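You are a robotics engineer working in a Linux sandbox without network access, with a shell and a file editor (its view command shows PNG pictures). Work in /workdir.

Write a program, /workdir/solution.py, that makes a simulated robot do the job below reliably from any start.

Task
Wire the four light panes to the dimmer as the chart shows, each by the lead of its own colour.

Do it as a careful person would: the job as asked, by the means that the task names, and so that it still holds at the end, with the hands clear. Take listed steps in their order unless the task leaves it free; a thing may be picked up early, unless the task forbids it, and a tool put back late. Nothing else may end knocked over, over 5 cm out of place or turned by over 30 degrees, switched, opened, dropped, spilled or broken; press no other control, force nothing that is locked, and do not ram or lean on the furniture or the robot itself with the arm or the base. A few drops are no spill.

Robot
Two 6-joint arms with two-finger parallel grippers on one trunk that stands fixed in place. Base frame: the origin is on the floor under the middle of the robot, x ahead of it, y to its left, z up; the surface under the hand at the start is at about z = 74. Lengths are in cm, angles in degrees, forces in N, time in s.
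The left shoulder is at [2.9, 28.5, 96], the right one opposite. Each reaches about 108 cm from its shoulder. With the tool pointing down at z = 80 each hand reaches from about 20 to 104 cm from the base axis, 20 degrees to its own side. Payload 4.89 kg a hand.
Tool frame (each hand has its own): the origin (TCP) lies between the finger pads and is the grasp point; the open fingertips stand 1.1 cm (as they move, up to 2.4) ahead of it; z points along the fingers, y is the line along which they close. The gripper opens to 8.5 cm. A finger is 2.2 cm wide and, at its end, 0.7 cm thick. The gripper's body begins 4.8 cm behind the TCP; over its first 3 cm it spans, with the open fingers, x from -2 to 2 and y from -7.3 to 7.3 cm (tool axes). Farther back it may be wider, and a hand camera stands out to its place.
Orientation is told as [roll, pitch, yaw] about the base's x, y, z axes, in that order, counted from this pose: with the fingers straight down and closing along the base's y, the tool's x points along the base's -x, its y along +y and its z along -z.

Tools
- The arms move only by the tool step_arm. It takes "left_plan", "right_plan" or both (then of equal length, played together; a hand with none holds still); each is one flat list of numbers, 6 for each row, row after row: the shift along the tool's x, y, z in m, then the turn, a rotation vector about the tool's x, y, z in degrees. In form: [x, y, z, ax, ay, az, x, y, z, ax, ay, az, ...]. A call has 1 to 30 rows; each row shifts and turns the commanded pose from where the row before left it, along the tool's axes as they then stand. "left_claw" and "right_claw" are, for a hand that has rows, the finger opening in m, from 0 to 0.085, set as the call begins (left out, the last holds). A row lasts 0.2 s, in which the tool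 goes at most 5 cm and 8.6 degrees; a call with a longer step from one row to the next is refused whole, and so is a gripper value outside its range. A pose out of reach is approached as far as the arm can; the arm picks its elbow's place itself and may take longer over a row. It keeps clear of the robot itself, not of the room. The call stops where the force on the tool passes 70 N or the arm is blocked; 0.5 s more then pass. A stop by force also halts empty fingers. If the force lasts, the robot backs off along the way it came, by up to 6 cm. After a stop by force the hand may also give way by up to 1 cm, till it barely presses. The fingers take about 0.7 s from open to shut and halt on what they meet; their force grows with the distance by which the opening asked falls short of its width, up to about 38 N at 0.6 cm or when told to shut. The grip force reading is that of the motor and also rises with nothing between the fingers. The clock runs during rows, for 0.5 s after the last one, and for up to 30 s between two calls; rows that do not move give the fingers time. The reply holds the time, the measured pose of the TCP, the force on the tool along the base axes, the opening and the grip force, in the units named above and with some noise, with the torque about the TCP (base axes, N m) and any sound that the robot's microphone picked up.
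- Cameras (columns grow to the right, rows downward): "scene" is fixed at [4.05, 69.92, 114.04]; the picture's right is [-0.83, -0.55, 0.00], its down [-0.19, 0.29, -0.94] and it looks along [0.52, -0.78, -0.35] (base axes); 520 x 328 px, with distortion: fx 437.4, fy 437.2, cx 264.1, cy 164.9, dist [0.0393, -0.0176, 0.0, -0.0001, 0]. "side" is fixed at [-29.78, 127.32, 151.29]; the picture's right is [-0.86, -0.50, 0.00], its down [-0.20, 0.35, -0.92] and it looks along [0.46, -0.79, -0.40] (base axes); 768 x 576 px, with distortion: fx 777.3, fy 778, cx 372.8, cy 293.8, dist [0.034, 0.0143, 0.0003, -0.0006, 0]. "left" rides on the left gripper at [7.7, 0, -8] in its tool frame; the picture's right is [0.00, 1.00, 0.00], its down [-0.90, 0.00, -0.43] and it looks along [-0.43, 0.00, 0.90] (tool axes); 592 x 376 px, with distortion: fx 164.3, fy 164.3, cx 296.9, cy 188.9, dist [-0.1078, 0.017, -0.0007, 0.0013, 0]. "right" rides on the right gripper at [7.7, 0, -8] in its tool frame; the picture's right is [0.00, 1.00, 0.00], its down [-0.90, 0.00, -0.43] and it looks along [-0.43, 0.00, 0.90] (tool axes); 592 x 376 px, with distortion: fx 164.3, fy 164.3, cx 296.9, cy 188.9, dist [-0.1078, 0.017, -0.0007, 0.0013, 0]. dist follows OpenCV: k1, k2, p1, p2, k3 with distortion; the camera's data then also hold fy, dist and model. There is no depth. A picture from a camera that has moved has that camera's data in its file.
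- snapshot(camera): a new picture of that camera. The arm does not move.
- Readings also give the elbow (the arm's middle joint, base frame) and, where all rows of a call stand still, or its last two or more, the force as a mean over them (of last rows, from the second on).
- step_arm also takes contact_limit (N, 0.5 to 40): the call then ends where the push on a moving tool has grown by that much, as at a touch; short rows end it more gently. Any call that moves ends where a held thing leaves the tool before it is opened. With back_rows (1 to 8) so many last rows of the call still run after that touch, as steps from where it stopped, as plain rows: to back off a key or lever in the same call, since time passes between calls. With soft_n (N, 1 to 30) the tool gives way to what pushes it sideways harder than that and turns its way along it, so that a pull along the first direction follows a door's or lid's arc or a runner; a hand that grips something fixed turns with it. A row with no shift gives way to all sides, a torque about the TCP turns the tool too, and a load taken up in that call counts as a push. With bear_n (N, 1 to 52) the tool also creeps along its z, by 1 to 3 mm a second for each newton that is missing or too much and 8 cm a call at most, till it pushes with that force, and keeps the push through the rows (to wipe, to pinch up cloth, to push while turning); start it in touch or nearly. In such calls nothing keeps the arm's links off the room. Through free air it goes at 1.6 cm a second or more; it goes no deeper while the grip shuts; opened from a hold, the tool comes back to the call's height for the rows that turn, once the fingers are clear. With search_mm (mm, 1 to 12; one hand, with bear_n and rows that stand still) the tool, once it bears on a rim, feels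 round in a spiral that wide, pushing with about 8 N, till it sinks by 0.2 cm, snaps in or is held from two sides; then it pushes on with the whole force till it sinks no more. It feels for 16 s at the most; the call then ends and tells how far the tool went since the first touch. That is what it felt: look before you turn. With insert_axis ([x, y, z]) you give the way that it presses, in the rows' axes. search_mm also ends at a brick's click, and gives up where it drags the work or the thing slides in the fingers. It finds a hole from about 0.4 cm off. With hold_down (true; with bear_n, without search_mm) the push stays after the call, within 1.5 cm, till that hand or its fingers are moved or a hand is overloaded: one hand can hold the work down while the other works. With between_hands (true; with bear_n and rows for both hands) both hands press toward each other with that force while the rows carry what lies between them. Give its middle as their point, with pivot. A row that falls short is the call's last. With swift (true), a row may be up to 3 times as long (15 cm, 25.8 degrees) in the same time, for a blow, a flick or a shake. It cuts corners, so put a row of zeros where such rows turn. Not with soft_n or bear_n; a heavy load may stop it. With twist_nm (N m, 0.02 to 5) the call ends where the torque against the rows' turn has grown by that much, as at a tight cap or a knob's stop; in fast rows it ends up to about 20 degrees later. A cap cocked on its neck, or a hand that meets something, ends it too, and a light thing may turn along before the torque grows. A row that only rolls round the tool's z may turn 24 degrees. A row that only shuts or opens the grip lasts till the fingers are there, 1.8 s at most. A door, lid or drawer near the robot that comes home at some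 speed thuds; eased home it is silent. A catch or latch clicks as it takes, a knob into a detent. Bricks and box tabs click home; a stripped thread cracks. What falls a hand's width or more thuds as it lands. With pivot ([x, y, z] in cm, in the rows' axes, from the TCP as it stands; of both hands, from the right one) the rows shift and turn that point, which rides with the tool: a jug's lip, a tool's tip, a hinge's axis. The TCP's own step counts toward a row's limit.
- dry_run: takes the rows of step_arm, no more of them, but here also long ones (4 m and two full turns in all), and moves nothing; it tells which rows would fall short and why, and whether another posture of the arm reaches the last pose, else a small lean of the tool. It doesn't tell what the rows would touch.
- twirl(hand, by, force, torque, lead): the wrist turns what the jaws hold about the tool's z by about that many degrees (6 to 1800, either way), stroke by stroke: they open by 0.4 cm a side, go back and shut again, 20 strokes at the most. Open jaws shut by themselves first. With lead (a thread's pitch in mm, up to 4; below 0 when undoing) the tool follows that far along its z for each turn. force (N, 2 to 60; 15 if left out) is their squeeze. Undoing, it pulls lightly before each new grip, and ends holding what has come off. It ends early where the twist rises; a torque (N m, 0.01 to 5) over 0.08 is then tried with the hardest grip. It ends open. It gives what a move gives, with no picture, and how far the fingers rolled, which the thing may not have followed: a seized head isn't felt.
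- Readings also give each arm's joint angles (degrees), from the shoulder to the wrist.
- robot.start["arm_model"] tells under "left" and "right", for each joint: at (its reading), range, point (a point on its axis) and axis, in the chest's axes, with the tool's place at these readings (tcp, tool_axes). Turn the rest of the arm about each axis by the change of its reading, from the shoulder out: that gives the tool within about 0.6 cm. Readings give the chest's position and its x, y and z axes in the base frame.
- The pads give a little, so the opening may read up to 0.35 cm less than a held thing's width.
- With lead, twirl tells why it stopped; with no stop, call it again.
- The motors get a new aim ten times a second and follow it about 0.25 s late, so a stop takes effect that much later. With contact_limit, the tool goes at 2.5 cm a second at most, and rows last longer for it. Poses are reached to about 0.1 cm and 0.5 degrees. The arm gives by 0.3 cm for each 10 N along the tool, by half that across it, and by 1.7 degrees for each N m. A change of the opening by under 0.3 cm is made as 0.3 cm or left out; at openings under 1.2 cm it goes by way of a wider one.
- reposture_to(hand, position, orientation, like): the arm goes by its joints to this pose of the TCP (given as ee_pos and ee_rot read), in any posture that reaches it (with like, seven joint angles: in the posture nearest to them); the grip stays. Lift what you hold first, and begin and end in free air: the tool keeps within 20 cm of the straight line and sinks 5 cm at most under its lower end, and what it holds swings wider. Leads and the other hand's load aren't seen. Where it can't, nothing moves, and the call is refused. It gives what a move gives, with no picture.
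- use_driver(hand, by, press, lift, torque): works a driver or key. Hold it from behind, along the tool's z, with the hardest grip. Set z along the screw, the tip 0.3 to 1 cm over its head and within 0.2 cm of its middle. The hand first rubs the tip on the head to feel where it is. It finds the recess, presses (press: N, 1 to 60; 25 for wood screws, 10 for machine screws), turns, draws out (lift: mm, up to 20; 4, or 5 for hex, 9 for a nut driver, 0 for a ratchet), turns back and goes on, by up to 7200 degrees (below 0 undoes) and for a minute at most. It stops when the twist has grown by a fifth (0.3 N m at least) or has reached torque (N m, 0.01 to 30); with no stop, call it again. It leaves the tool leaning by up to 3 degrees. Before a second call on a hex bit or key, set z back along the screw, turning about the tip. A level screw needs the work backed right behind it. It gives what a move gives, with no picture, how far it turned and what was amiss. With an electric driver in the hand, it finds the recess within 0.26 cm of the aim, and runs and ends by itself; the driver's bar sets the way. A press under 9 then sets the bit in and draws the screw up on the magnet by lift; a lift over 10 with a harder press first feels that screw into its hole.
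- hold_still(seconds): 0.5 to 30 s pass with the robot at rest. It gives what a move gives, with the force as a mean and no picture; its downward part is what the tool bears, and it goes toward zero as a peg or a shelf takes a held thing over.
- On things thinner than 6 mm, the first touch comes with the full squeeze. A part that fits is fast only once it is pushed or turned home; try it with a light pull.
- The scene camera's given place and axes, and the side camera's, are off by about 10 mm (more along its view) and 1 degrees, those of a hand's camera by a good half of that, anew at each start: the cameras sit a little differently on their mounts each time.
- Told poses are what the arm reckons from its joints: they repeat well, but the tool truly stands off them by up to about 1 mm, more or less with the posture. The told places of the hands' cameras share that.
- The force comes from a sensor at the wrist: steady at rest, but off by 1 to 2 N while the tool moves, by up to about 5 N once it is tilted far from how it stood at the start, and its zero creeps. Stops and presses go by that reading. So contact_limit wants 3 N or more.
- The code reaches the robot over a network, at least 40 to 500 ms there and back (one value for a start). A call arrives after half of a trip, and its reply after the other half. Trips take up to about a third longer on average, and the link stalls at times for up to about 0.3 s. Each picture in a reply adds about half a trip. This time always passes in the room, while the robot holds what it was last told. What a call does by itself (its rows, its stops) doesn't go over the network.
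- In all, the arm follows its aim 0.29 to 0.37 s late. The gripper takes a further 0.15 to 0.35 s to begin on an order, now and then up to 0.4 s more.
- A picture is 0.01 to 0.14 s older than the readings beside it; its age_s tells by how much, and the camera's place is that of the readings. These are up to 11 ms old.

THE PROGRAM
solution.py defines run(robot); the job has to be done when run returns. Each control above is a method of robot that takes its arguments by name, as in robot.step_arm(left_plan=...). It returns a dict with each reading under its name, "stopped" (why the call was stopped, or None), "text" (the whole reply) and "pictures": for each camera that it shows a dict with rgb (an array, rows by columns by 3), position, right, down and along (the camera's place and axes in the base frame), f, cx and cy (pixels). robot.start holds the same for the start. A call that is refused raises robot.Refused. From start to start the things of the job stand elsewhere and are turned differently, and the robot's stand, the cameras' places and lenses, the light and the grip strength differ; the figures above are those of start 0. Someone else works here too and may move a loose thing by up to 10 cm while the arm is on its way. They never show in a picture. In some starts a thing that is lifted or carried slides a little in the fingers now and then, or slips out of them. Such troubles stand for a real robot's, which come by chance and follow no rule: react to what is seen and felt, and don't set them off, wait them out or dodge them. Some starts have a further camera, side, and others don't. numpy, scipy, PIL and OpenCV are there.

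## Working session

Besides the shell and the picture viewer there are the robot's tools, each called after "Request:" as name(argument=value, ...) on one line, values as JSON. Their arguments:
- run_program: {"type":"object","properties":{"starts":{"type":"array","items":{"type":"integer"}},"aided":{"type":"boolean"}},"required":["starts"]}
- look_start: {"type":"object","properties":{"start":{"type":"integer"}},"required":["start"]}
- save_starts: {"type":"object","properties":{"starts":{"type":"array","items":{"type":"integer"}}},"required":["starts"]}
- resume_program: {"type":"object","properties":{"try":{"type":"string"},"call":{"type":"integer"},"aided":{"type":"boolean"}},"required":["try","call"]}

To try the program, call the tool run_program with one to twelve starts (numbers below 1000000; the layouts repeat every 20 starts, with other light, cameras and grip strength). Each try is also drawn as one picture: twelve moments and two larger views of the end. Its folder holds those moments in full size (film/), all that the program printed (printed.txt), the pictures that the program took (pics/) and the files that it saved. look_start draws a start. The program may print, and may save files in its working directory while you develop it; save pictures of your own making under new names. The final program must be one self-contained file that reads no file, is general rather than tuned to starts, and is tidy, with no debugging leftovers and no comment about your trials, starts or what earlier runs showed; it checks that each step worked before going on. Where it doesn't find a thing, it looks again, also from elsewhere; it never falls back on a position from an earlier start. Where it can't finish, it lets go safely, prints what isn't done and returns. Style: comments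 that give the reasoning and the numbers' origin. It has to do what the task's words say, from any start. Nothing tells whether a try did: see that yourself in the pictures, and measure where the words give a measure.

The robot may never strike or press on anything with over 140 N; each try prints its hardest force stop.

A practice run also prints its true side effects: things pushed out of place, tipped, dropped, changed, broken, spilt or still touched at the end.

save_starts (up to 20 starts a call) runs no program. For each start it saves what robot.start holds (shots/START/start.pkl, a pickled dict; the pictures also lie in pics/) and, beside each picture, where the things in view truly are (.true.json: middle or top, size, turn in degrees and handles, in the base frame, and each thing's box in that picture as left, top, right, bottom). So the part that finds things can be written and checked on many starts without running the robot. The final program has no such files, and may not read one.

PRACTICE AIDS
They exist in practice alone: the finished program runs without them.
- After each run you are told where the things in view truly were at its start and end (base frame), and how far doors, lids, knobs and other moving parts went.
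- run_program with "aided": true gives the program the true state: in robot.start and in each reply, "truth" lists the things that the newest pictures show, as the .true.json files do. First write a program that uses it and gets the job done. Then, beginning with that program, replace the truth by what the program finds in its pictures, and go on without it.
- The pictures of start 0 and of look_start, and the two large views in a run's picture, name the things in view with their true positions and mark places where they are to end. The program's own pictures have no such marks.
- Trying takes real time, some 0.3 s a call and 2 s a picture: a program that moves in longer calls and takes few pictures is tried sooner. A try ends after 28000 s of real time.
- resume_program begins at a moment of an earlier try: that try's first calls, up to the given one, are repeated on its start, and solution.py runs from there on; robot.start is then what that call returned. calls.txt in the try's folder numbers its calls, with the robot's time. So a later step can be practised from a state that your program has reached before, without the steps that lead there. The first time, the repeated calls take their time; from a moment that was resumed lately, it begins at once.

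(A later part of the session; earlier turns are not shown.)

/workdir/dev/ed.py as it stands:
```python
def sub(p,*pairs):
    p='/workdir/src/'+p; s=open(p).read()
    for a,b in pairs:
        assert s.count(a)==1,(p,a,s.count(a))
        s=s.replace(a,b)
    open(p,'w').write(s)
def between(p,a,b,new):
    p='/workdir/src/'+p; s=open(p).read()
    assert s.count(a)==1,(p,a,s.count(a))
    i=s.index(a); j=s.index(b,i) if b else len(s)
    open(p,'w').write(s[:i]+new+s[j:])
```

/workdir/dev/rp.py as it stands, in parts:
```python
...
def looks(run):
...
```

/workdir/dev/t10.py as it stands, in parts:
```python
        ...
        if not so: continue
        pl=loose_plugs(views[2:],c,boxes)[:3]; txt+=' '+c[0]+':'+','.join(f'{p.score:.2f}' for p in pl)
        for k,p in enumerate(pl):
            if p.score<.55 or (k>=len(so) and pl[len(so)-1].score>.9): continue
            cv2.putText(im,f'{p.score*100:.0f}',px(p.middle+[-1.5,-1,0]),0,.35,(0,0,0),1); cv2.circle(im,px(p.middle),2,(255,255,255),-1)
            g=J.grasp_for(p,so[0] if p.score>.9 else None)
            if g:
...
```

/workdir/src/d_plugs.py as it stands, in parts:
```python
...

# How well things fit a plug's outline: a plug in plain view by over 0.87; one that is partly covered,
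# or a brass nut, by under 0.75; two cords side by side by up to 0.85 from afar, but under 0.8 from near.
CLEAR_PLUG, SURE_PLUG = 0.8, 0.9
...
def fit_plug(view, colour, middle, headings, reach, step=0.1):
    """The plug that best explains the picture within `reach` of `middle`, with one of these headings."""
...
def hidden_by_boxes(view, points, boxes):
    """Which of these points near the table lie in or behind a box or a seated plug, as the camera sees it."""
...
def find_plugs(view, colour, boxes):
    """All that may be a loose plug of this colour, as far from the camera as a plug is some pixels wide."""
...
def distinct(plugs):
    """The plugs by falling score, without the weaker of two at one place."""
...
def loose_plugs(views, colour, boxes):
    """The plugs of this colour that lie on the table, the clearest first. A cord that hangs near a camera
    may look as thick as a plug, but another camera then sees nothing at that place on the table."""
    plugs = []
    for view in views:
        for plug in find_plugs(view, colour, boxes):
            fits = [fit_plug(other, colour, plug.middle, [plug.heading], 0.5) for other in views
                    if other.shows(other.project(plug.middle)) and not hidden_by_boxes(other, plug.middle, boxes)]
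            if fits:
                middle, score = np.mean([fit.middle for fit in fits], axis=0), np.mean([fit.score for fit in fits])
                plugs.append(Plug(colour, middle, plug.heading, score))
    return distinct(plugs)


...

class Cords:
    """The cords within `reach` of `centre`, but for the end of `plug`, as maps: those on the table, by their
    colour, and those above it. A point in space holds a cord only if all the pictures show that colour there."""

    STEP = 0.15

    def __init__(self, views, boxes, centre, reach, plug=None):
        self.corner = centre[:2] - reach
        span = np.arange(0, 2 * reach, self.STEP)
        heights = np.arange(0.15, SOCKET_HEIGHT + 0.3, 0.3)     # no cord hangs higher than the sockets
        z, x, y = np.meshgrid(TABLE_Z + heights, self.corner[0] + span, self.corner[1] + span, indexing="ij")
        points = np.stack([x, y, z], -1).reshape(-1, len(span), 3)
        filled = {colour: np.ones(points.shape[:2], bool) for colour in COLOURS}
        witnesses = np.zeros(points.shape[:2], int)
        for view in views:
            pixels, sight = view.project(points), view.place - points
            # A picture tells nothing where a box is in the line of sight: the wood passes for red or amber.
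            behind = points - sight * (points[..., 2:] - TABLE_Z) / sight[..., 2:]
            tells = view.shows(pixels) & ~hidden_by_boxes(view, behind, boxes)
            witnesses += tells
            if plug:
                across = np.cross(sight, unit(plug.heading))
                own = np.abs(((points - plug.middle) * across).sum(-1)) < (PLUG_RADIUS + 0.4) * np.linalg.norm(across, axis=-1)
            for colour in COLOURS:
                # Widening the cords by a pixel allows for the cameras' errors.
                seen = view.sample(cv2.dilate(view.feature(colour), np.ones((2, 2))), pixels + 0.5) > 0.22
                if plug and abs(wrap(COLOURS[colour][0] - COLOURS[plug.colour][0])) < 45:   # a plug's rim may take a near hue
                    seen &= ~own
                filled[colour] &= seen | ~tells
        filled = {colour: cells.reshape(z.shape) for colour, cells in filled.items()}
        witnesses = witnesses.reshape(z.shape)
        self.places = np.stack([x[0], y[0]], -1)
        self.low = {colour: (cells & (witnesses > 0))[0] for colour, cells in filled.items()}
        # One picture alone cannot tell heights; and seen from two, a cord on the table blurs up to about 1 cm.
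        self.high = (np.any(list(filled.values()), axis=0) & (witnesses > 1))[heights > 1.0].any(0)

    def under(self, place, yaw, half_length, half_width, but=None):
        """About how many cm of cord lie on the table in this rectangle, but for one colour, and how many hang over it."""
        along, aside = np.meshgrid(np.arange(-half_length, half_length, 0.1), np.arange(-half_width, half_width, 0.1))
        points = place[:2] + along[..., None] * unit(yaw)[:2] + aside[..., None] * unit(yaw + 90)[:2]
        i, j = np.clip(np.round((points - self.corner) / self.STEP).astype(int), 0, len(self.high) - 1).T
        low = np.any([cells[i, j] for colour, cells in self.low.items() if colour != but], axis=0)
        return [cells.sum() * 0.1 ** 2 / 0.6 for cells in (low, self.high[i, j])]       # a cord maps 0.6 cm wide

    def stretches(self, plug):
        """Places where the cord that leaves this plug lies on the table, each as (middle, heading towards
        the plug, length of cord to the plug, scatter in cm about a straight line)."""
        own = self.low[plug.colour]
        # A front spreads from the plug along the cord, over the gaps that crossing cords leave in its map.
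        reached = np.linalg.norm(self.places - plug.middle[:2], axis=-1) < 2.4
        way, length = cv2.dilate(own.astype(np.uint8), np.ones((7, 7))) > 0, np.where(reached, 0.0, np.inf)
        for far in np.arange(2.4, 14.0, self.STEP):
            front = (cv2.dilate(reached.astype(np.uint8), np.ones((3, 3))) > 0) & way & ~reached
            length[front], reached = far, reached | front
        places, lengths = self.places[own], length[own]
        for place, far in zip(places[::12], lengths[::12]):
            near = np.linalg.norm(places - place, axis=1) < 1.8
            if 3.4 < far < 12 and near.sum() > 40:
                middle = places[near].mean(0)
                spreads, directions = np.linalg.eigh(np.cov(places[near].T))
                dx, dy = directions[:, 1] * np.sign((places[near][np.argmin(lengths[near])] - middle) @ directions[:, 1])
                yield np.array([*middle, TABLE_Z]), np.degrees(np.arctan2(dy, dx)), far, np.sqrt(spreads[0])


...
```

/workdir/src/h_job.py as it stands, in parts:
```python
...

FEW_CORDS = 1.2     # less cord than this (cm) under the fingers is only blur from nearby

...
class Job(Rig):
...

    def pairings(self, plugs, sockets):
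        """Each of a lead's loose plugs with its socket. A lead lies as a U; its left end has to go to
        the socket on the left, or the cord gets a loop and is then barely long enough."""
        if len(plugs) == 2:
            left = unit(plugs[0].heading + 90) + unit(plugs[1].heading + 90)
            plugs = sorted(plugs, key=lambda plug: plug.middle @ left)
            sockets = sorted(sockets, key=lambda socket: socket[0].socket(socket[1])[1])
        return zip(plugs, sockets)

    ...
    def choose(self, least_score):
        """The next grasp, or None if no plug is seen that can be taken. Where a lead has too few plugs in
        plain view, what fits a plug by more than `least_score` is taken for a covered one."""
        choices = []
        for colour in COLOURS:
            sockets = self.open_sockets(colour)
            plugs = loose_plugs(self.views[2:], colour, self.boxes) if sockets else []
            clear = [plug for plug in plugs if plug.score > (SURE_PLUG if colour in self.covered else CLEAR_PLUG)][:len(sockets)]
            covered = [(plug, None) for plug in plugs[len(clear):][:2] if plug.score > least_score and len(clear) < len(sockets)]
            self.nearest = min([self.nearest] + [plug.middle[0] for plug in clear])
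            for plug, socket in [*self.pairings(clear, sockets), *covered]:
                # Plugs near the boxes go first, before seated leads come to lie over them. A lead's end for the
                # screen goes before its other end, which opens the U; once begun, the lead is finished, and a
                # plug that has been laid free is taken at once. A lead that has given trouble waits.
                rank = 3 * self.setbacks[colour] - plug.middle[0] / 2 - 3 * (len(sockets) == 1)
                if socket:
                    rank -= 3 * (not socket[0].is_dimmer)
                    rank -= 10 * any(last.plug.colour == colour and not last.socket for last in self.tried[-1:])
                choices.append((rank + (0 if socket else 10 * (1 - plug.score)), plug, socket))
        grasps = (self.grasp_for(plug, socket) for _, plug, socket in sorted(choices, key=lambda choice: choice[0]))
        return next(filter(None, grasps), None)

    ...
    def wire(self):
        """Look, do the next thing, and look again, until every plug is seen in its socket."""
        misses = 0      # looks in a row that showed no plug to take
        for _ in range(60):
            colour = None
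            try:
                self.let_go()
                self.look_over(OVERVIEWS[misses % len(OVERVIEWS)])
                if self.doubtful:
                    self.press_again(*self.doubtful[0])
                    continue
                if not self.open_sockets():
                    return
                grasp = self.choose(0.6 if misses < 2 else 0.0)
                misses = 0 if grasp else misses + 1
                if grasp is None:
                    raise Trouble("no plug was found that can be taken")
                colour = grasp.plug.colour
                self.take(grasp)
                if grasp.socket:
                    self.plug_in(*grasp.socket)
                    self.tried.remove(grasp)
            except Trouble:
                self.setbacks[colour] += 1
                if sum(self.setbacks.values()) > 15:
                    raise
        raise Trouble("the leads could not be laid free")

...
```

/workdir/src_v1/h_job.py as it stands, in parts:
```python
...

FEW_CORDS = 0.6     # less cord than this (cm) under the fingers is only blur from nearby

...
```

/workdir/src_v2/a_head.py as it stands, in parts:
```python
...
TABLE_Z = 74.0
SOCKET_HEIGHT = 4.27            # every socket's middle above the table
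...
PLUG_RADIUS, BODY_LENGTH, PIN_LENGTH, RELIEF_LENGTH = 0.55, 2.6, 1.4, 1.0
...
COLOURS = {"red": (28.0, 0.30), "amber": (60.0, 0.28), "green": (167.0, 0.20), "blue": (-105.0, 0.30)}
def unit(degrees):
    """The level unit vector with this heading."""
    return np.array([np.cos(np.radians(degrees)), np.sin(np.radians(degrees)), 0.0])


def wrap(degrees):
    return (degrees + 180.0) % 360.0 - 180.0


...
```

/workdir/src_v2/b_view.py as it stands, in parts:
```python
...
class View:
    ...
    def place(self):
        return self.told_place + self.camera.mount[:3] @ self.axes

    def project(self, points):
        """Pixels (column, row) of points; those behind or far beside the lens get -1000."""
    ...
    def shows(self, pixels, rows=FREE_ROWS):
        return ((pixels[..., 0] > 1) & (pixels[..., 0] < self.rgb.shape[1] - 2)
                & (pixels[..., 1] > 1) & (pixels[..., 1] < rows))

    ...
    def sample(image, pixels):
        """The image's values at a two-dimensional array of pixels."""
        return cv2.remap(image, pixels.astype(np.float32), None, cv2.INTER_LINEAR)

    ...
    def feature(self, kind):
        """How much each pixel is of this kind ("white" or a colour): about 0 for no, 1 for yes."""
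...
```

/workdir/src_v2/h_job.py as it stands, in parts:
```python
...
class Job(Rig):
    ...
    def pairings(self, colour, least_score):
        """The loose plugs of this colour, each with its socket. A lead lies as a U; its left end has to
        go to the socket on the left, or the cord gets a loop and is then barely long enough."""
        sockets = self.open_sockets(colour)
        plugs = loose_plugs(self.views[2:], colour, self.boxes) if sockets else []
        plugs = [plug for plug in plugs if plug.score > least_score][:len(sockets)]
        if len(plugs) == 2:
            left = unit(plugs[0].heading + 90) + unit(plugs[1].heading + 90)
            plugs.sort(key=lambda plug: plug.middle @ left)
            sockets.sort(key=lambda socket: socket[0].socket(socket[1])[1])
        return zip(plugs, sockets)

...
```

View /workdir/start0/pics/000_side.png

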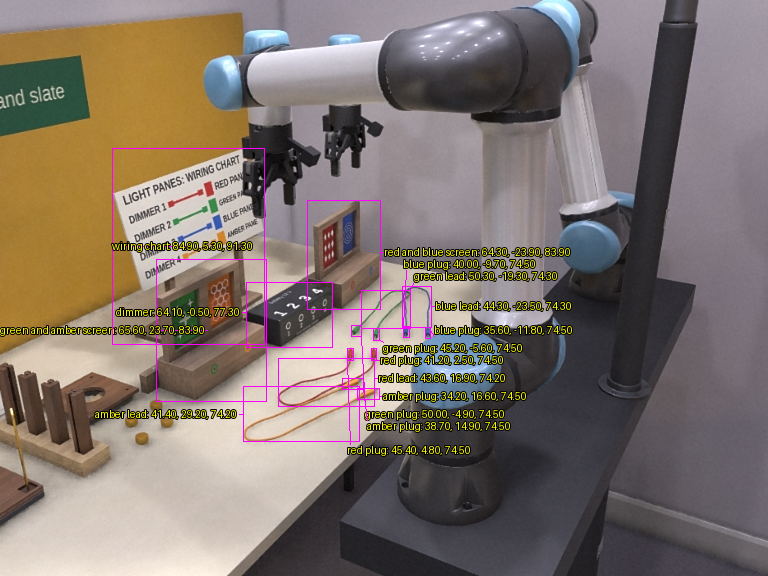

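```bash
cd /workdir && cat dev/lib.py dev/mk.sh; cd dev && cat > t11.py <<'E'
# t11.py run:call:colour ... cord maps round the candidates
exec(open('/workdir/dev/mock.py').read().split("if __name__")[0]); exec(open('/workdir/dev/rp.py').read().split('\n',2)[2])
rows=[]
for a in sys.argv[1:]:
    run,call,c=a.split(':')
    views,boxes,*_=min(looks(run),key=lambda l:abs(l[0][3].call-int(call)))
    pl=loose_plugs(views[2:],c,boxes)[:4]; print(a,[(np.round(p.middle[:2],1).tolist(),round(p.heading),round(p.score,2)) for p in pl])
    p=pl[0]; K=Cords(views,boxes,p.middle,13.0)
    P=np.dstack([K.places,np.full(K.places.shape[:2],74.2)])
    T=[v.sample(v.rgb,v.project(P))[...,::-1].clip(0,255).astype(np.uint8) for v in views]
    m=np.zeros_like(T[0]); m[K.low[c]]=(0,255,0); m[K.high,2]=255
    T.append(m); rows.append(np.hstack([cv2.resize(t,None,fx=1.6,fy=1.6) for t in T]))
    print([ (np.round(s[0][:2],1).tolist(),round(s[2],1),round(s[3],2)) for s in K.stretches(p)][:6])
cv2.imwrite('/tmp/a.png',np.vstack(rows))
E
python t11.py 016_start1:220:green 016_start1:400:green 016_start3:222:amber 016_start6:295:blue
```

```text
import glob,pickle,numpy as np,cv2,time,sys
src=''.join(open(f).read() for f in sorted(glob.glob('/workdir/src/[a-x]_*.py')))
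exec(compile(src,'sol','exec'))
def survey(S):
    d=pickle.load(open(f'/workdir/survey/{S}.pkl','rb'))
    T={t['name']:t for l in d['log'] for t in l['truth']}
    return d,T
def true_box(t):
    yaw=(t['yaw']%180)-90
    return np.array(t['centre'])[:2]-4.5*unit(yaw)[:2],yaw
NAMES={'dimmer':('white',)*4,'green and amber screen':('green','amber'),'red and blue screen':('red','blue')}
#!/bin/bash
# mk.sh [extra files]: builds solution.py from src, with dev files appended
cd /workdir; cat src/[a-x]_*.py "$@" > solution.py; python -m py_compile solution.py
016_start1:220:green [([46.7, -8.2], 96, np.float64(0.85)), ([47.0, -10.2], -81, np.float64(0.82)), ([47.5, -15.2], -87, np.float64(0.8)), ([45.5, -3.3], 104, np.float64(0.6))]
[]
016_start1:400:green [([47.5, -10.2], -81, np.float64(0.83)), ([48.0, -16.6], -94, np.float64(0.68)), ([47.5, -18.3], -106, np.float64(0.67)), ([47.1, -7.3], 99, np.float64(0.6))]
[([48.2, -17.8], np.float64(7.9), np.float64(0.21)), ([48.3, -17.6], np.float64(7.8), np.float64(0.13)), ([48.3, -17.6], np.float64(7.8), np.float64(0.13)), ([48.3, -17.6], np.float64(7.3), np.float64(0.13))]
016_start3:222:amber [([45.5, 5.8], 15, np.float64(0.88)), ([55.2, 49.2], -117, np.float64(0.76)), ([55.2, 43.2], -118, np.float64(0.72)), ([34.8, -9.1], 12, np.float64(0.64))]
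[]
016_start6:295:blue [([42.9, 5.5], 135, np.float64(0.62))]
[([45.2, 2.3], np.float64(3.6), np.float64(0.59)), ([45.2, 2.4], np.float64(3.4), np.float64(0.56)), ([45.9, 1.6], np.float64(4.2), np.float64(0.37)), ([45.9, 1.7], np.float64(4.0), np.float64(0.3)), ([46.0, 1.6], np.float64(4.2), np.float64(0.18)), ([46.1, 1.4], np.float64(4.5), np.float64(0.18))]
```

View /tmp/a.png

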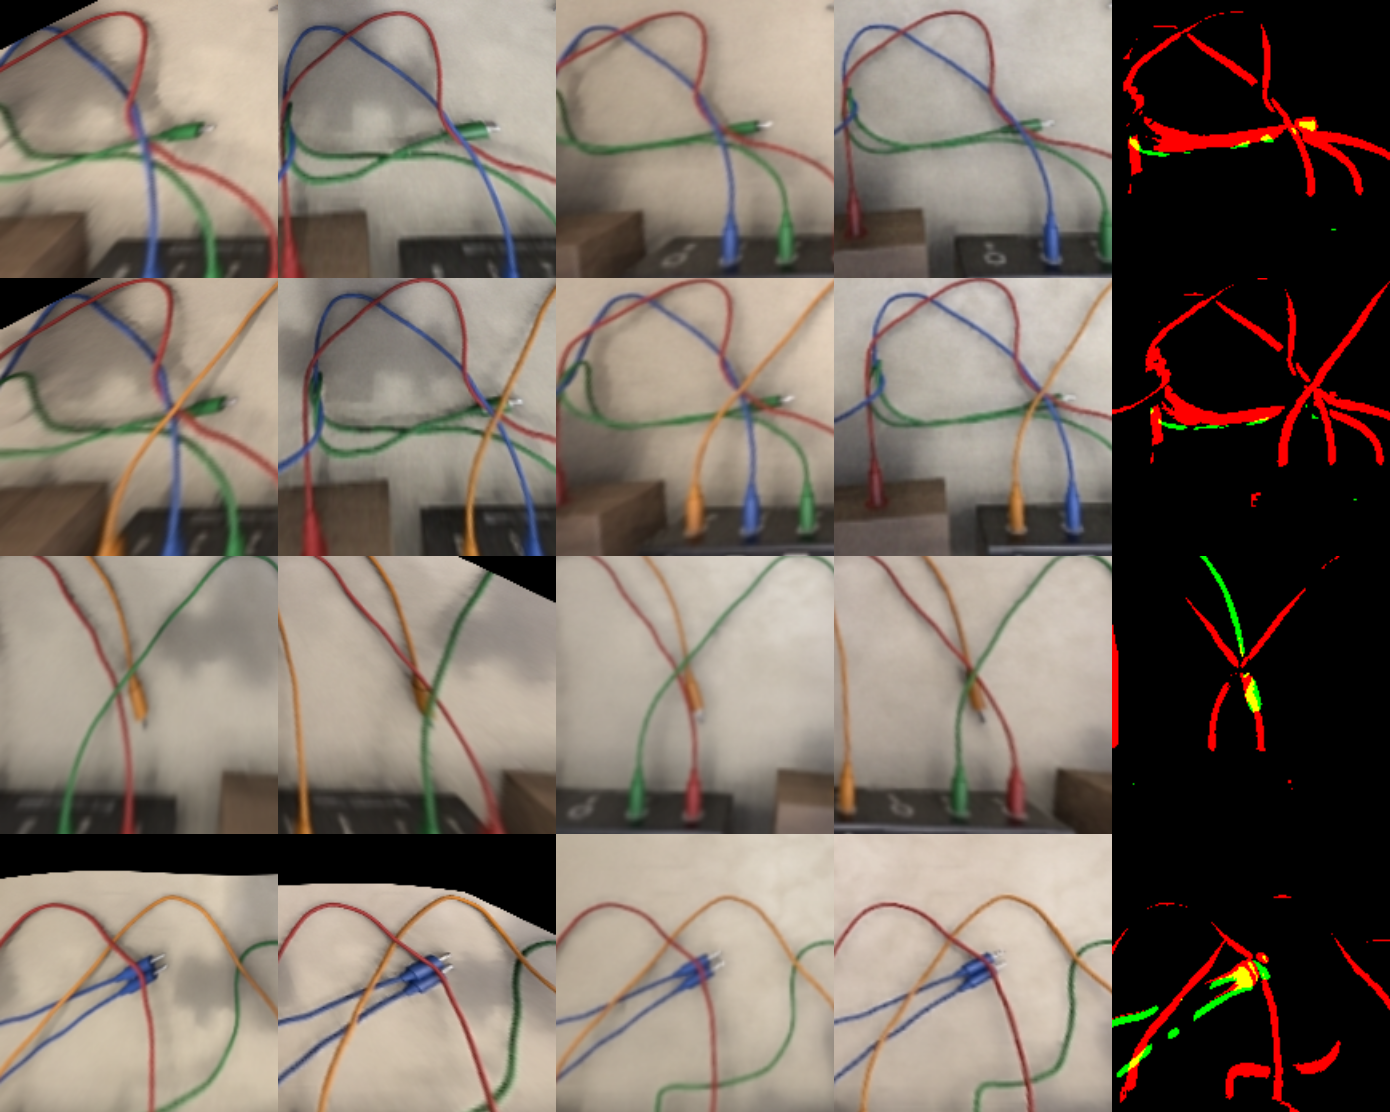

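```bash
cd /workdir && cat > /tmp/e.py <<'E'
from ed import *
between('d_plugs.py','class Cords:','    def under(','''class Cords:
    """The cords within `reach` of `centre`, but for the end of `plug`, as maps: those on the table and those
    above it. A point in space holds a cord only if all the pictures show one there."""

    STEP = 0.15

    def __init__(self, views, boxes, centre, reach, plug=None):
        self.corner = centre[:2] - reach
        span = np.arange(0, 2 * reach, self.STEP)
        heights = np.arange(0.15, SOCKET_HEIGHT + 0.3, 0.3)     # no cord hangs higher than the sockets
        z, x, y = np.meshgrid(TABLE_Z + heights, self.corner[0] + span, self.corner[1] + span, indexing="ij")
        points = np.stack([x, y, z], -1).reshape(-1, len(span), 3)
        witnesses, denied = np.zeros(points.shape[:2], int), np.zeros(points.shape[:2], bool)
        votes = {colour: witnesses.copy() for colour in COLOURS}
        for view in views:
            pixels, sight = view.project(points), view.place - points
            # A picture tells nothing where a box is in the line of sight: the wood passes for red or amber.
            behind = points - sight * (points[..., 2:] - TABLE_Z) / sight[..., 2:]
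            tells = view.shows(pixels) & ~hidden_by_boxes(view, behind, boxes)
            # Widening the cords by a pixel allows for the cameras' errors.
            seen = {colour: view.sample(cv2.dilate(view.feature(colour), np.ones((2, 2))), pixels + 0.5) > 0.22 for colour in COLOURS}
            witnesses += tells
            denied |= tells & ~np.any(list(seen.values()), axis=0)
            if plug:
                across = np.cross(sight, unit(plug.heading))
                own = np.abs(((points - plug.middle) * across).sum(-1)) < (PLUG_RADIUS + 0.4) * np.linalg.norm(across, axis=-1)
            for colour in COLOURS:
                if plug and abs(wrap(COLOURS[colour][0] - COLOURS[plug.colour][0])) < 45:   # a plug's rim may take a near hue
                    seen[colour] &= ~own
                votes[colour] += tells & seen[colour]
        # In some of the pictures another cord may lie in front, so the colour goes by the majority.
        filled = {colour: (~denied & (2 * count > witnesses)).reshape(z.shape) for colour, count in votes.items()}
        self.places = np.stack([x[0], y[0]], -1)
        self.low = {colour: cells[0] for colour, cells in filled.items()}
        # One picture alone cannot tell heights; and seen from two, a cord on the table blurs up to about 1 cm.
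        self.high = {colour: (cells & (witnesses.reshape(z.shape) > 1))[heights > 1.0].any(0) for colour, cells in filled.items()}
        self.all = {colour: cells[0] | (cells & (witnesses.reshape(z.shape) > 2)).any(0) for colour, cells in filled.items()}

''')
between('d_plugs.py','    def under(','    def stretches(','''    def under(self, place, yaw, half_length, half_width, but=None):
        """About how many cm of cord lie on the table in this rectangle, and how many hang over it; but for one colour."""
        along, aside = np.meshgrid(np.arange(-half_length, half_length, 0.1), np.arange(-half_width, half_width, 0.1))
        points = place[:2] + along[..., None] * unit(yaw)[:2] + aside[..., None] * unit(yaw + 90)[:2]
        i, j = np.clip(np.round((points - self.corner) / self.STEP).astype(int), 0, len(self.places) - 1).T
        covered = (np.any([cells[i, j] for colour, cells in layer.items() if colour != but], axis=0) for layer in (self.low, self.high))
        return [cells.sum() * 0.1 ** 2 / 0.6 for cells in covered]      # a cord maps 0.6 cm wide

''')
sub('d_plugs.py',('own = self.low[plug.colour]','own = self.all[plug.colour]'))
E
PYTHONPATH=dev python /tmp/e.py; cd dev; sed -i 's/m\[K.low\[c\]\]=(0,255,0); m\[K.high,2\]=255/m[K.all[c]]=(0,255,0); m[np.any(list(K.high.values()),0),2]=255; m[np.any(list(K.low.values()),0),0]=255/' t11.py; python t11.py 016_start1:220:green 016_start1:400:green 016_start3:222:amber 016_start6:295:blue
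```

```text
016_start1:220:green [([46.7, -8.2], 96, np.float64(0.85)), ([47.0, -10.2], -81, np.float64(0.82)), ([47.5, -15.2], -87, np.float64(0.8)), ([45.5, -3.3], 104, np.float64(0.6))]
[([42.5, -19.2], np.float64(12.0), np.float64(0.27)), ([42.5, -19.2], np.float64(11.7), np.float64(0.27)), ([42.5, -19.2], np.float64(11.4), np.float64(0.27)), ([42.6, -19.1], np.float64(11.2), np.float64(0.26)), ([42.6, -19.1], np.float64(11.1), np.float64(0.26)), ([44.4, -18.3], np.float64(10.2), np.float64(0.33))]
016_start1:400:green [([47.5, -10.2], -81, np.float64(0.83)), ([48.0, -16.6], -94, np.float64(0.68)), ([47.5, -18.3], -106, np.float64(0.67)), ([47.1, -7.3], 99, np.float64(0.6))]
[([42.8, -18.9], np.float64(9.6), np.float64(0.4)), ([42.8, -18.9], np.float64(9.3), np.float64(0.4)), ([42.8, -18.9], np.float64(9.1), np.float64(0.4)), ([42.8, -18.9], np.float64(9.0), np.float64(0.4)), ([42.8, -18.8], np.float64(8.8), np.float64(0.4)), ([42.8, -18.9], np.float64(9.0), np.float64(0.4))]
016_start3:222:amber [([45.5, 5.8], 15, np.float64(0.88)), ([55.2, 49.2], -117, np.float64(0.76)), ([55.2, 43.2], -118, np.float64(0.72)), ([34.8, -9.1], 12, np.float64(0.64))]
[([33.7, 2.1], np.float64(12.0), np.float64(0.21)), ([33.9, 2.2], np.float64(11.7), np.float64(0.21)), ([34.1, 2.4], np.float64(11.4), np.float64(0.21)), ([34.5, 2.6], np.float64(11.1), np.float64(0.21)), ([34.6, 2.6], np.float64(10.6), np.float64(0.21)), ([34.9, 2.8], np.float64(10.3), np.float64(0.21))]
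016_start6:295:blue [([42.9, 5.5], 135, np.float64(0.62))]
[([43.5, 1.8], np.float64(4.0), np.float64(0.5)), ([43.9, 1.5], np.float64(4.2), np.float64(0.58)), ([44.0, 1.7], np.float64(3.9), np.float64(0.77)), ([44.2, 2.1], np.float64(3.4), np.float64(0.83)), ([44.3, 1.3], np.float64(4.3), np.float64(0.76)), ([44.4, 0.5], np.float64(5.2), np.float64(0.39))]
```

View /tmp/a.png

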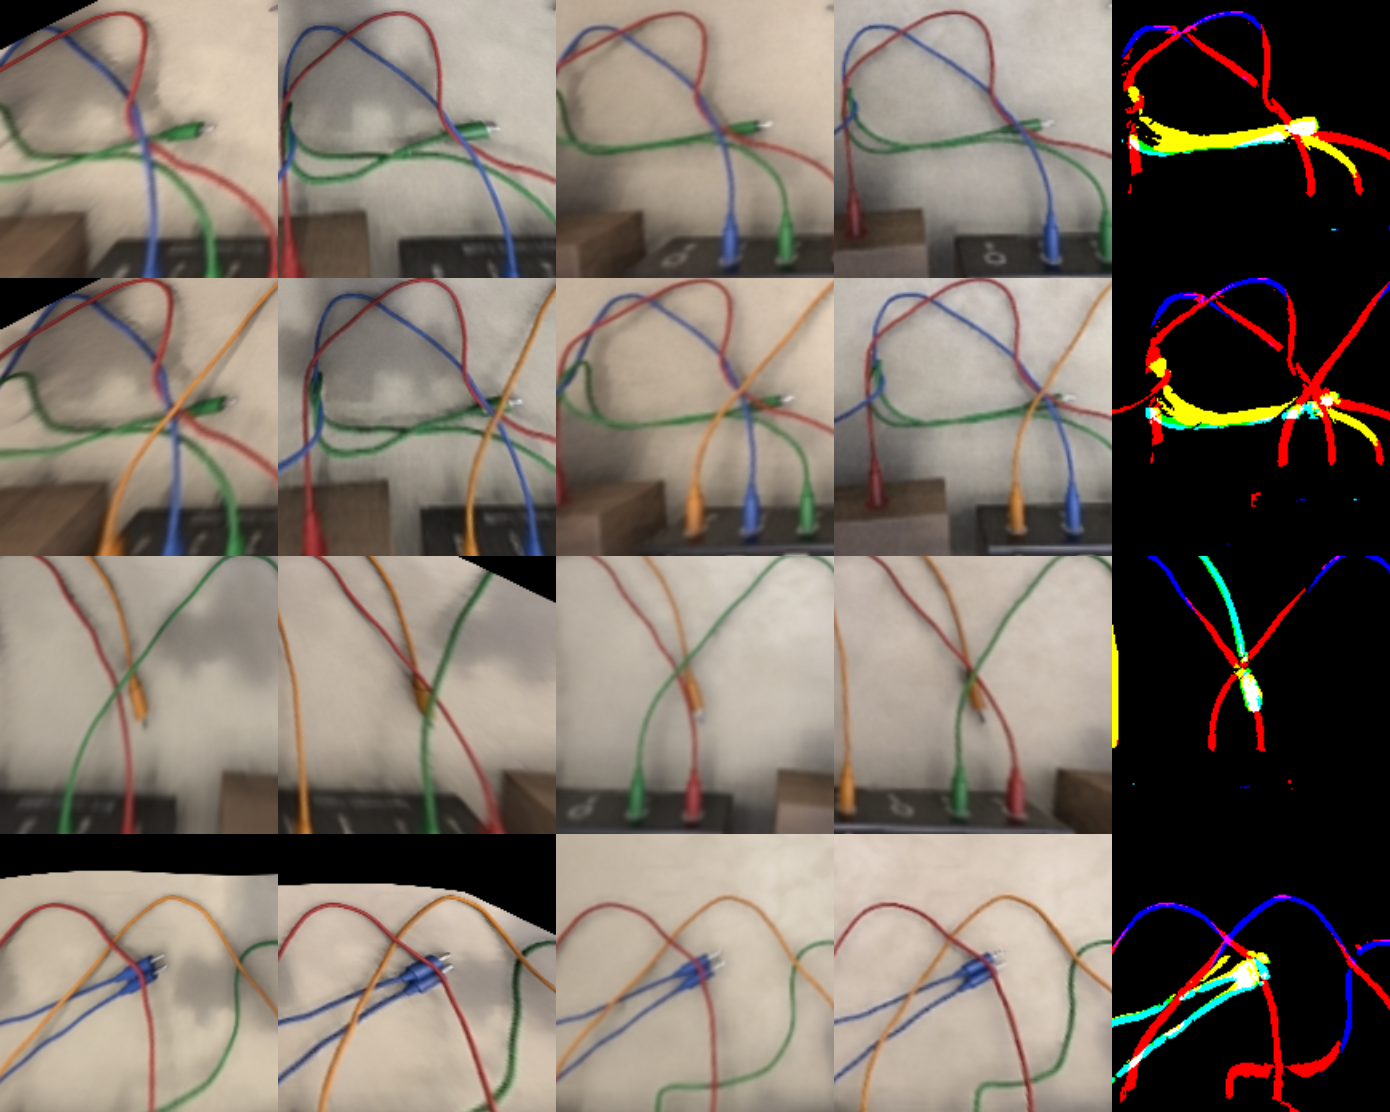

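```bash
cd /workdir/dev && cat > t12.py <<'E'
exec(open('/workdir/dev/mock.py').read().split("if __name__")[0]); exec(open('/workdir/dev/rp.py').read().split('\n',2)[2])
for a in sys.argv[1:]:
    run,call,c=a.split(':')
    views,boxes,*_=min(looks(run),key=lambda l:abs(l[0][3].call-int(call)))
    print(a)
    for p in distinct([p for v in views for p in find_plugs(v,c,boxes)])[:7]:
        fits=[fit_plug(o,c,p.middle,[p.heading],0.5).score if o.shows(o.project(p.middle)) and not hidden_by_boxes(o,p.middle,boxes) else np.nan for o in views]
        print('  ',np.round(p.middle[:2],1),round(p.heading),np.round(fits,2),round(np.nanmean(fits),2))
E
python t12.py 016_start1:220:green 016_start1:400:green 016_start3:222:amber 016_start6:295:blue 016_start1:77:green 016_start5:275:amber 016_start5:275:blue 015_start2:370:green
```

```text
016_start1:220:green
   [45.7 -3.7] 99 [0.94 0.74 0.72 0.47] 0.72
   [46.7 -7.9] 96 [0.39 0.44 0.88 0.82] 0.63
   [ 47.6 -10.1] 99 [0.84 0.61 0.78 0.75] 0.75
   [ 47.6 -16.6] -92 [0.23 0.39 0.82 0.71] 0.54
   [ 47.5 -15. ] -84 [0.42 0.3  0.81 0.78] 0.58
   [ 47.  -19.2] -108 [0.14 0.32 0.79 0.13] 0.35
   [46.2 -5.9] 100 [0.39 0.18 0.42 0.77] 0.44
016_start1:400:green
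   [ 47.6 -10.3] 98 [0.85 0.5  0.93 0.72] 0.75
   [47.  -7.1] 99 [0.14 0.52 0.34 0.86] 0.47
   [ 47.7 -18.6] -106 [0.15 0.31 0.83 0.51] 0.45
   [46.2 -3.5] -76 [0.82 0.13 0.27 0.02] 0.31
   [ 47.8 -16.4] -94 [0.19 0.39 0.59 0.77] 0.49
   [ 44.9 -19.6] 176 [0.08 0.74 0.04 0.08] 0.24
   [47.9 -8.3] 100 [0.59 0.71 0.44 0.69] 0.61
016_start3:222:amber
   [45.4  5.7] 15 [0.94 0.73 0.97 0.79] 0.86
   [ 57.7 -12.1] 57 [nan  0. nan nan] 0.0
   [61.5 40.5] 126 [0.79  nan  nan  nan] 0.79
   [55.6 49.9] -178 [0.79 0.69 0.45 0.71] 0.66
   [55.6 43.7] 48 [0.77 0.74 0.63 0.72] 0.71
   [35.1 -9.3] 12 [0.59 0.56 0.78 0.49] 0.61
   [61.2 46.6] -126 [0.79 0.49  nan  nan] 0.64
016_start6:295:blue
   [42.2  6.5] -154 [0.71 0.26 0.48 0.34] 0.45
   [43.5  5.6] 118 [0.48 0.67 0.46 0.6 ] 0.55
016_start1:77:green
   [45.  -5.3] 18 [0.89 0.93 0.91 0.93] 0.91
016_start5:275:amber
   [43.  -3.2] 136 [0.68 0.04 0.81 0.06] 0.4
   [60.7 46.4] 99 [0.79  nan  nan  nan] 0.79
   [55.3 49.8] 178 [0.78 0.77 0.51 0.74] 0.7
   [ 60.  -11.5] 64 [ nan 0.07  nan  nan] 0.07
   [44.3 -4.2] 141 [0.78 0.04 0.7  0.07] 0.4
   [55.4 43.6] 51 [0.75  nan 0.66  nan] 0.71
   [45.3 -5.5] -45 [0.69 0.02 0.76 0.07] 0.39
016_start5:275:blue
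   [ 26.1 -11.7] 80 [ nan  nan 0.96 0.98] 0.97
   [ 53.  -32.3] -177 [0.   0.68 0.22 0.  ] 0.22
   [ 36.6 -34. ] 26 [ nan 0.47 0.4  0.32] 0.4
   [ 47.  -32.3] -3 [0.   0.46 0.05 0.  ] 0.13
   [ 41.2 -32.5] 6 [ nan 0.38 0.37 0.2 ] 0.32
015_start2:370:green
   [32.9 29.3] 27 [0.94  nan 0.95 0.95] 0.95
   [36.5 14.5] -22 [0.53 0.67 0.31 0.47] 0.49
   [53.4  7.1] 174 [nan nan nan nan] nan/workdir/dev/t12.py:8: RuntimeWarning: Mean of empty slice
  print('  ',np.round(p.middle[:2],1),round(p.heading),np.round(fits,2),round(np.nanmean(fits),2))
```

```bash
cd /workdir && cat > /tmp/e.py <<'E'
from ed import *
sub('d_plugs.py',('''# How well things fit a plug's outline: a plug in plain view by over 0.87; one that is partly covered,
# or a brass nut, by under 0.75; two cords side by side by up to 0.85 from afar, but under 0.8 from near.''',
'''# How well things fit a plug's outline: a plug in plain view by over 0.85; one that is partly covered,
# two cords side by side, or a brass nut, by under 0.8.'''),
('''            if fits:
                middle''','''            if len(fits) > 1:
                middle'''))
sub('h_job.py',('loose_plugs(self.views[2:], colour, self.boxes)','loose_plugs(self.views, colour, self.boxes)'),
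('''            covered = [(plug, None) for plug in plugs[len(clear):][:2] if plug.score > least_score and len(clear) < len(sockets)]
''','''            covered = [(plug, None) for plug in plugs[len(clear):] if plug.score > least_score and self.among_leads(plug.middle)]
'''),
('''*self.pairings(clear, sockets), *covered]''','''*self.pairings(clear, sockets), *covered[:2 * (len(clear) < len(sockets))]]'''),
('''    def pairings(self''','''    def among_leads(self, place):
        """Whether this place is in front of the row of boxes; other things stand beyond its ends."""
        return abs(place[1] - self.boxes[0].middle[1]) < 30

    def pairings(self'''),
(''' and abs((plug.middle - self.boxes[0].middle)[1]) < 30 \\''',''' and self.among_leads(plug.middle) \\'''),
('self.choose(0.6 if misses < 2 else 0.0)','self.choose(0.5 if misses < 2 else 0.0)'))
E
PYTHONPATH=dev python /tmp/e.py; cd dev; sed -i 's/pl=loose_plugs(views\[2:\],c,boxes)\[:3\]/pl=[p for p in loose_plugs(views,c,boxes) if p.score>.8 or J.among_leads(p.middle)][:3]/; s/p.score<.55/p.score<.5/; s/if p.score>.9 else None/if p.score>.8 else None/' t10.py; python t10.py 016_start1:77 016_start1:220 016_start1:400 016_start3:222 016_start6:116 016_start6:295 015_start2:370 016_start5:275
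```

```text
016_start1:77 77  r:0.95,0.94 a:0.98,0.92,0.82 g:0.91 b:0.98,0.97 3.5
016_start1:220 220  a:0.98,0.93,0.83 g:0.75,0.72,0.66 9.7
016_start1:400 400  g:0.78,0.61,0.49 5.9
016_start3:222 222  a:0.86,0.61,0.20 b:0.95,0.87 11.8
016_start6:116 116  r:0.93,0.22,0.19 a:0.97,0.96,0.85 g:0.96 b:0.70 6.9
016_start6:295 295  b:0.60 2.5
015_start2:370 370  r:0.95,0.54,0.35 a:0.84,0.03 g:0.95,0.52 b:0.99,0.54,0.45 5.7
016_start5:275 275  g:0.97,0.40,0.22 b:0.97 1.3
```

View /tmp/a.png

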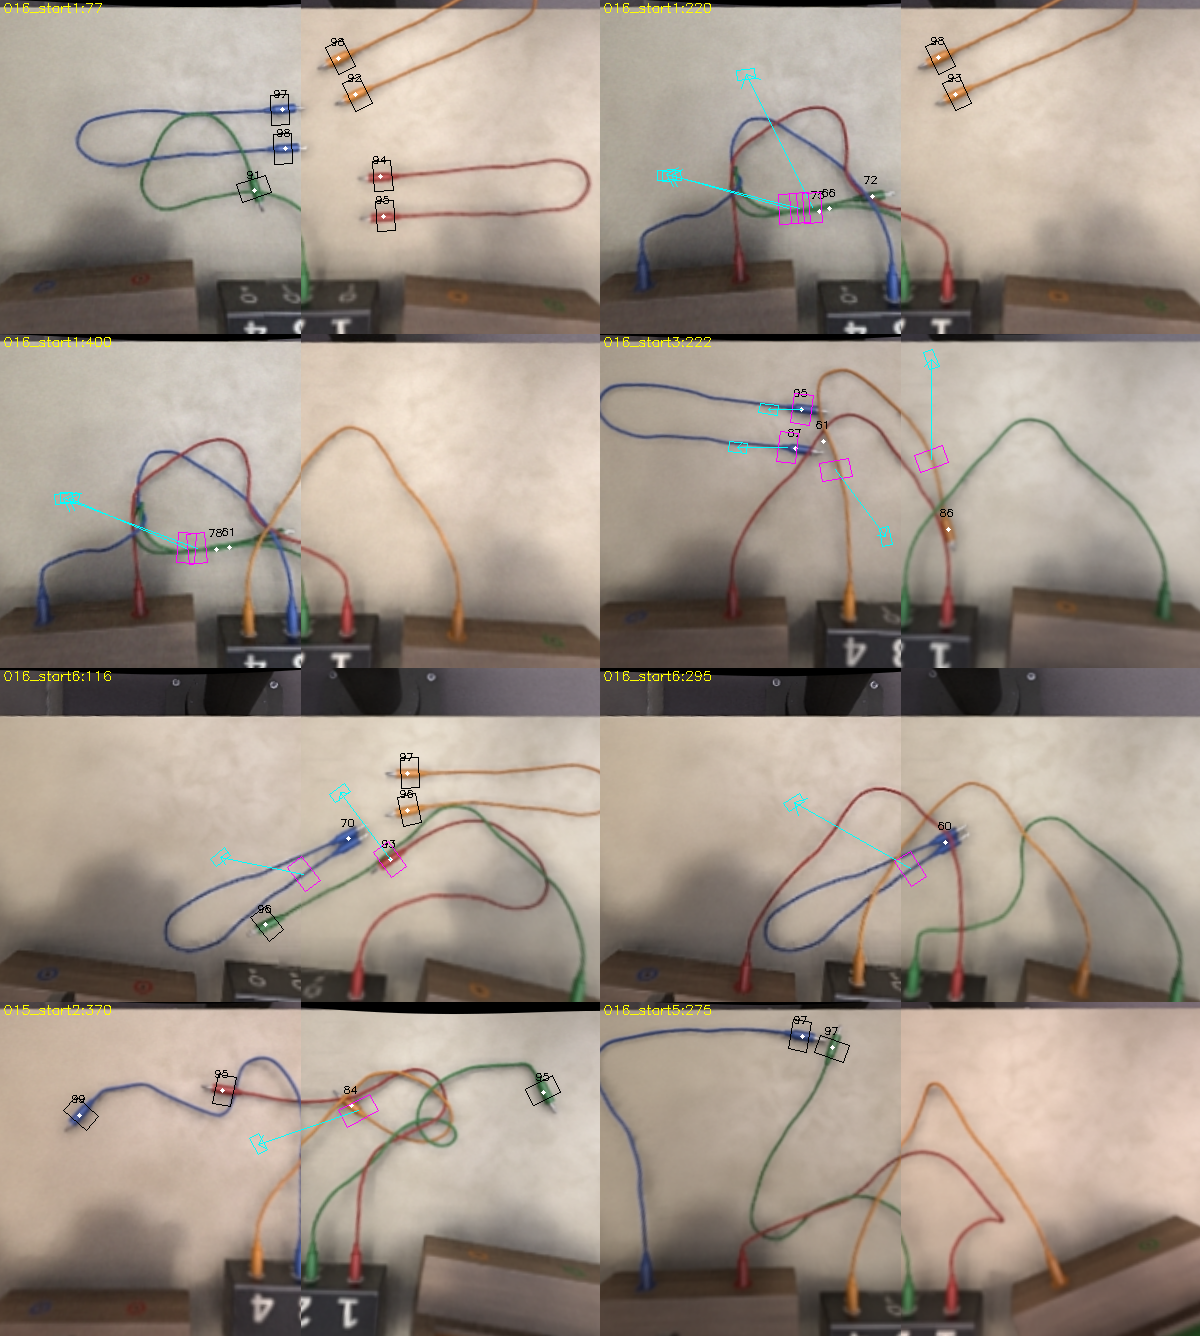

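```bash
cd /workdir/dev && cat > t13.py <<'E'
exec(open('/workdir/dev/mock.py').read().split("if __name__")[0]); exec(open('/workdir/dev/rp.py').read().split('\n',2)[2])
R=[]
for run in sys.argv[1:]:
    seen=[]
    for views,boxes,*_ in looks(run):
        for c in COLOURS:
            if sum(list(b.plugged.values()).count(c) for b in boxes)==2: continue
            for p in loose_plugs(views[2:],c,boxes)[:2]:
                if p.score<.8 or abs(p.middle[1])>33: continue
                K=Cords(views,boxes,p.middle,4.0,p); u=K.under(p.middle+.2*unit(p.heading),p.heading,1.7,1.8)
                if any(np.linalg.norm(p.middle-q)<.4 and abs(max(u)-w)<.3 for q,w in seen): continue
                seen.append((p.middle,max(u)))
                a,b=np.meshgrid(np.arange(-3,3,.06),np.arange(-3,3,.06),indexing='ij'); P=p.middle-a[...,None]*unit(p.heading)-b[...,None]*unit(p.heading+90)
                v=min(views[2:],key=lambda v:np.linalg.norm(v.place-p.middle)); im=v.sample(v.rgb,v.project(P))[...,::-1].clip(0,255).astype(np.uint8).copy()
                cv2.rectangle(im,(20,18),(80,75),(0,0,0),1); cv2.putText(im,f'{u[0]:.1f} {u[1]:.1f}',(2,95),0,.4,(0,0,0),1); cv2.putText(im,f'{run[-1]}:{views[3].call} {p.score*100:.0f}',(2,10),0,.35,(0,0,0),1)
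                R.append((max(u),im))
R.sort(key=lambda r:r[0]); print(len(R),sum(r[0]<.05 for r in R)); T=[r[1] for r in R if r[0]>=.05][:112]
T+=[T[0]*0]*(-len(T)%14); cv2.imwrite('/tmp/a.png',np.vstack([np.hstack(T[i:i+14]) for i in range(0,len(T),14)]))
E
time python t13.py 016_start1 016_start2 016_start3 016_start5 016_start6 016_start7 015_start2
```

```text
138 95
real	1m37.515s
user	1m34.098s
sys	0m3.819s
```

View /tmp/a.png

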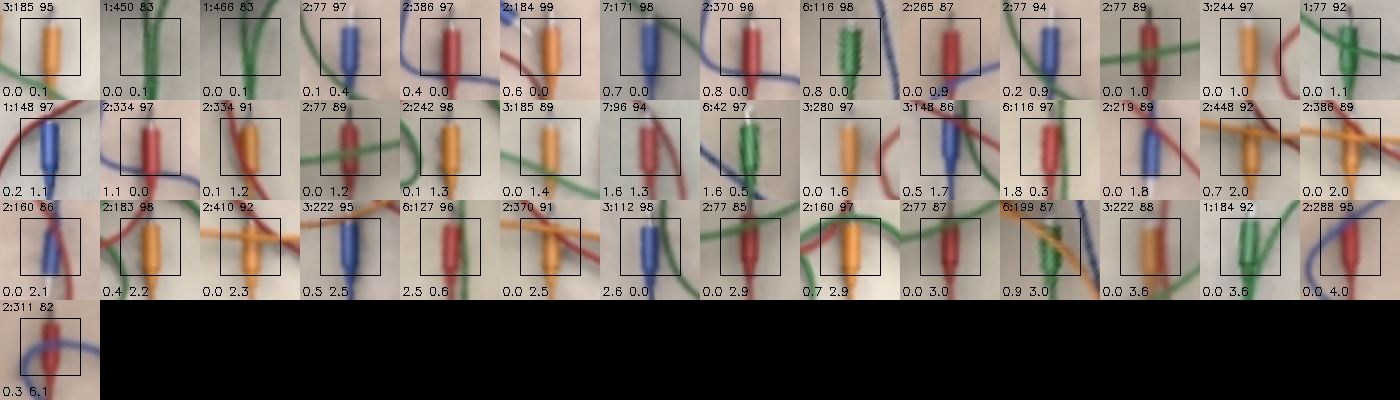

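```bash
cd /workdir && cat > /tmp/e.py <<'E'
from ed import *
sub('h_job.py',('FEW_CORDS = 1.2 ','FEW_CORDS = 0.6 '),
('''            plugs = loose_plugs(self.views, colour, self.boxes) if sockets else []
''','''            plugs = [plug for plug in (loose_plugs(self.views, colour, self.boxes) if sockets else [])
                     if plug.score > SURE_PLUG or self.among_leads(plug.middle)]
'''),
(' if plug.score > least_score and self.among_leads(plug.middle)]',' if plug.score > least_score]'))
E
PYTHONPATH=dev python /tmp/e.py; dev/mk.sh dev/dbg.py; cd dev; time python mock.py 0 13 2>&1 | tail -5
```

```text
 0 ok2R ok2R ok2R ok2R ok2 ok2 ok2 ok2 8
13 ok2R ok2R ok2R ok2R ok2 ok2 ok2 ok2 8
real	0m16.746s
user	0m15.340s
sys	0m1.572s
```

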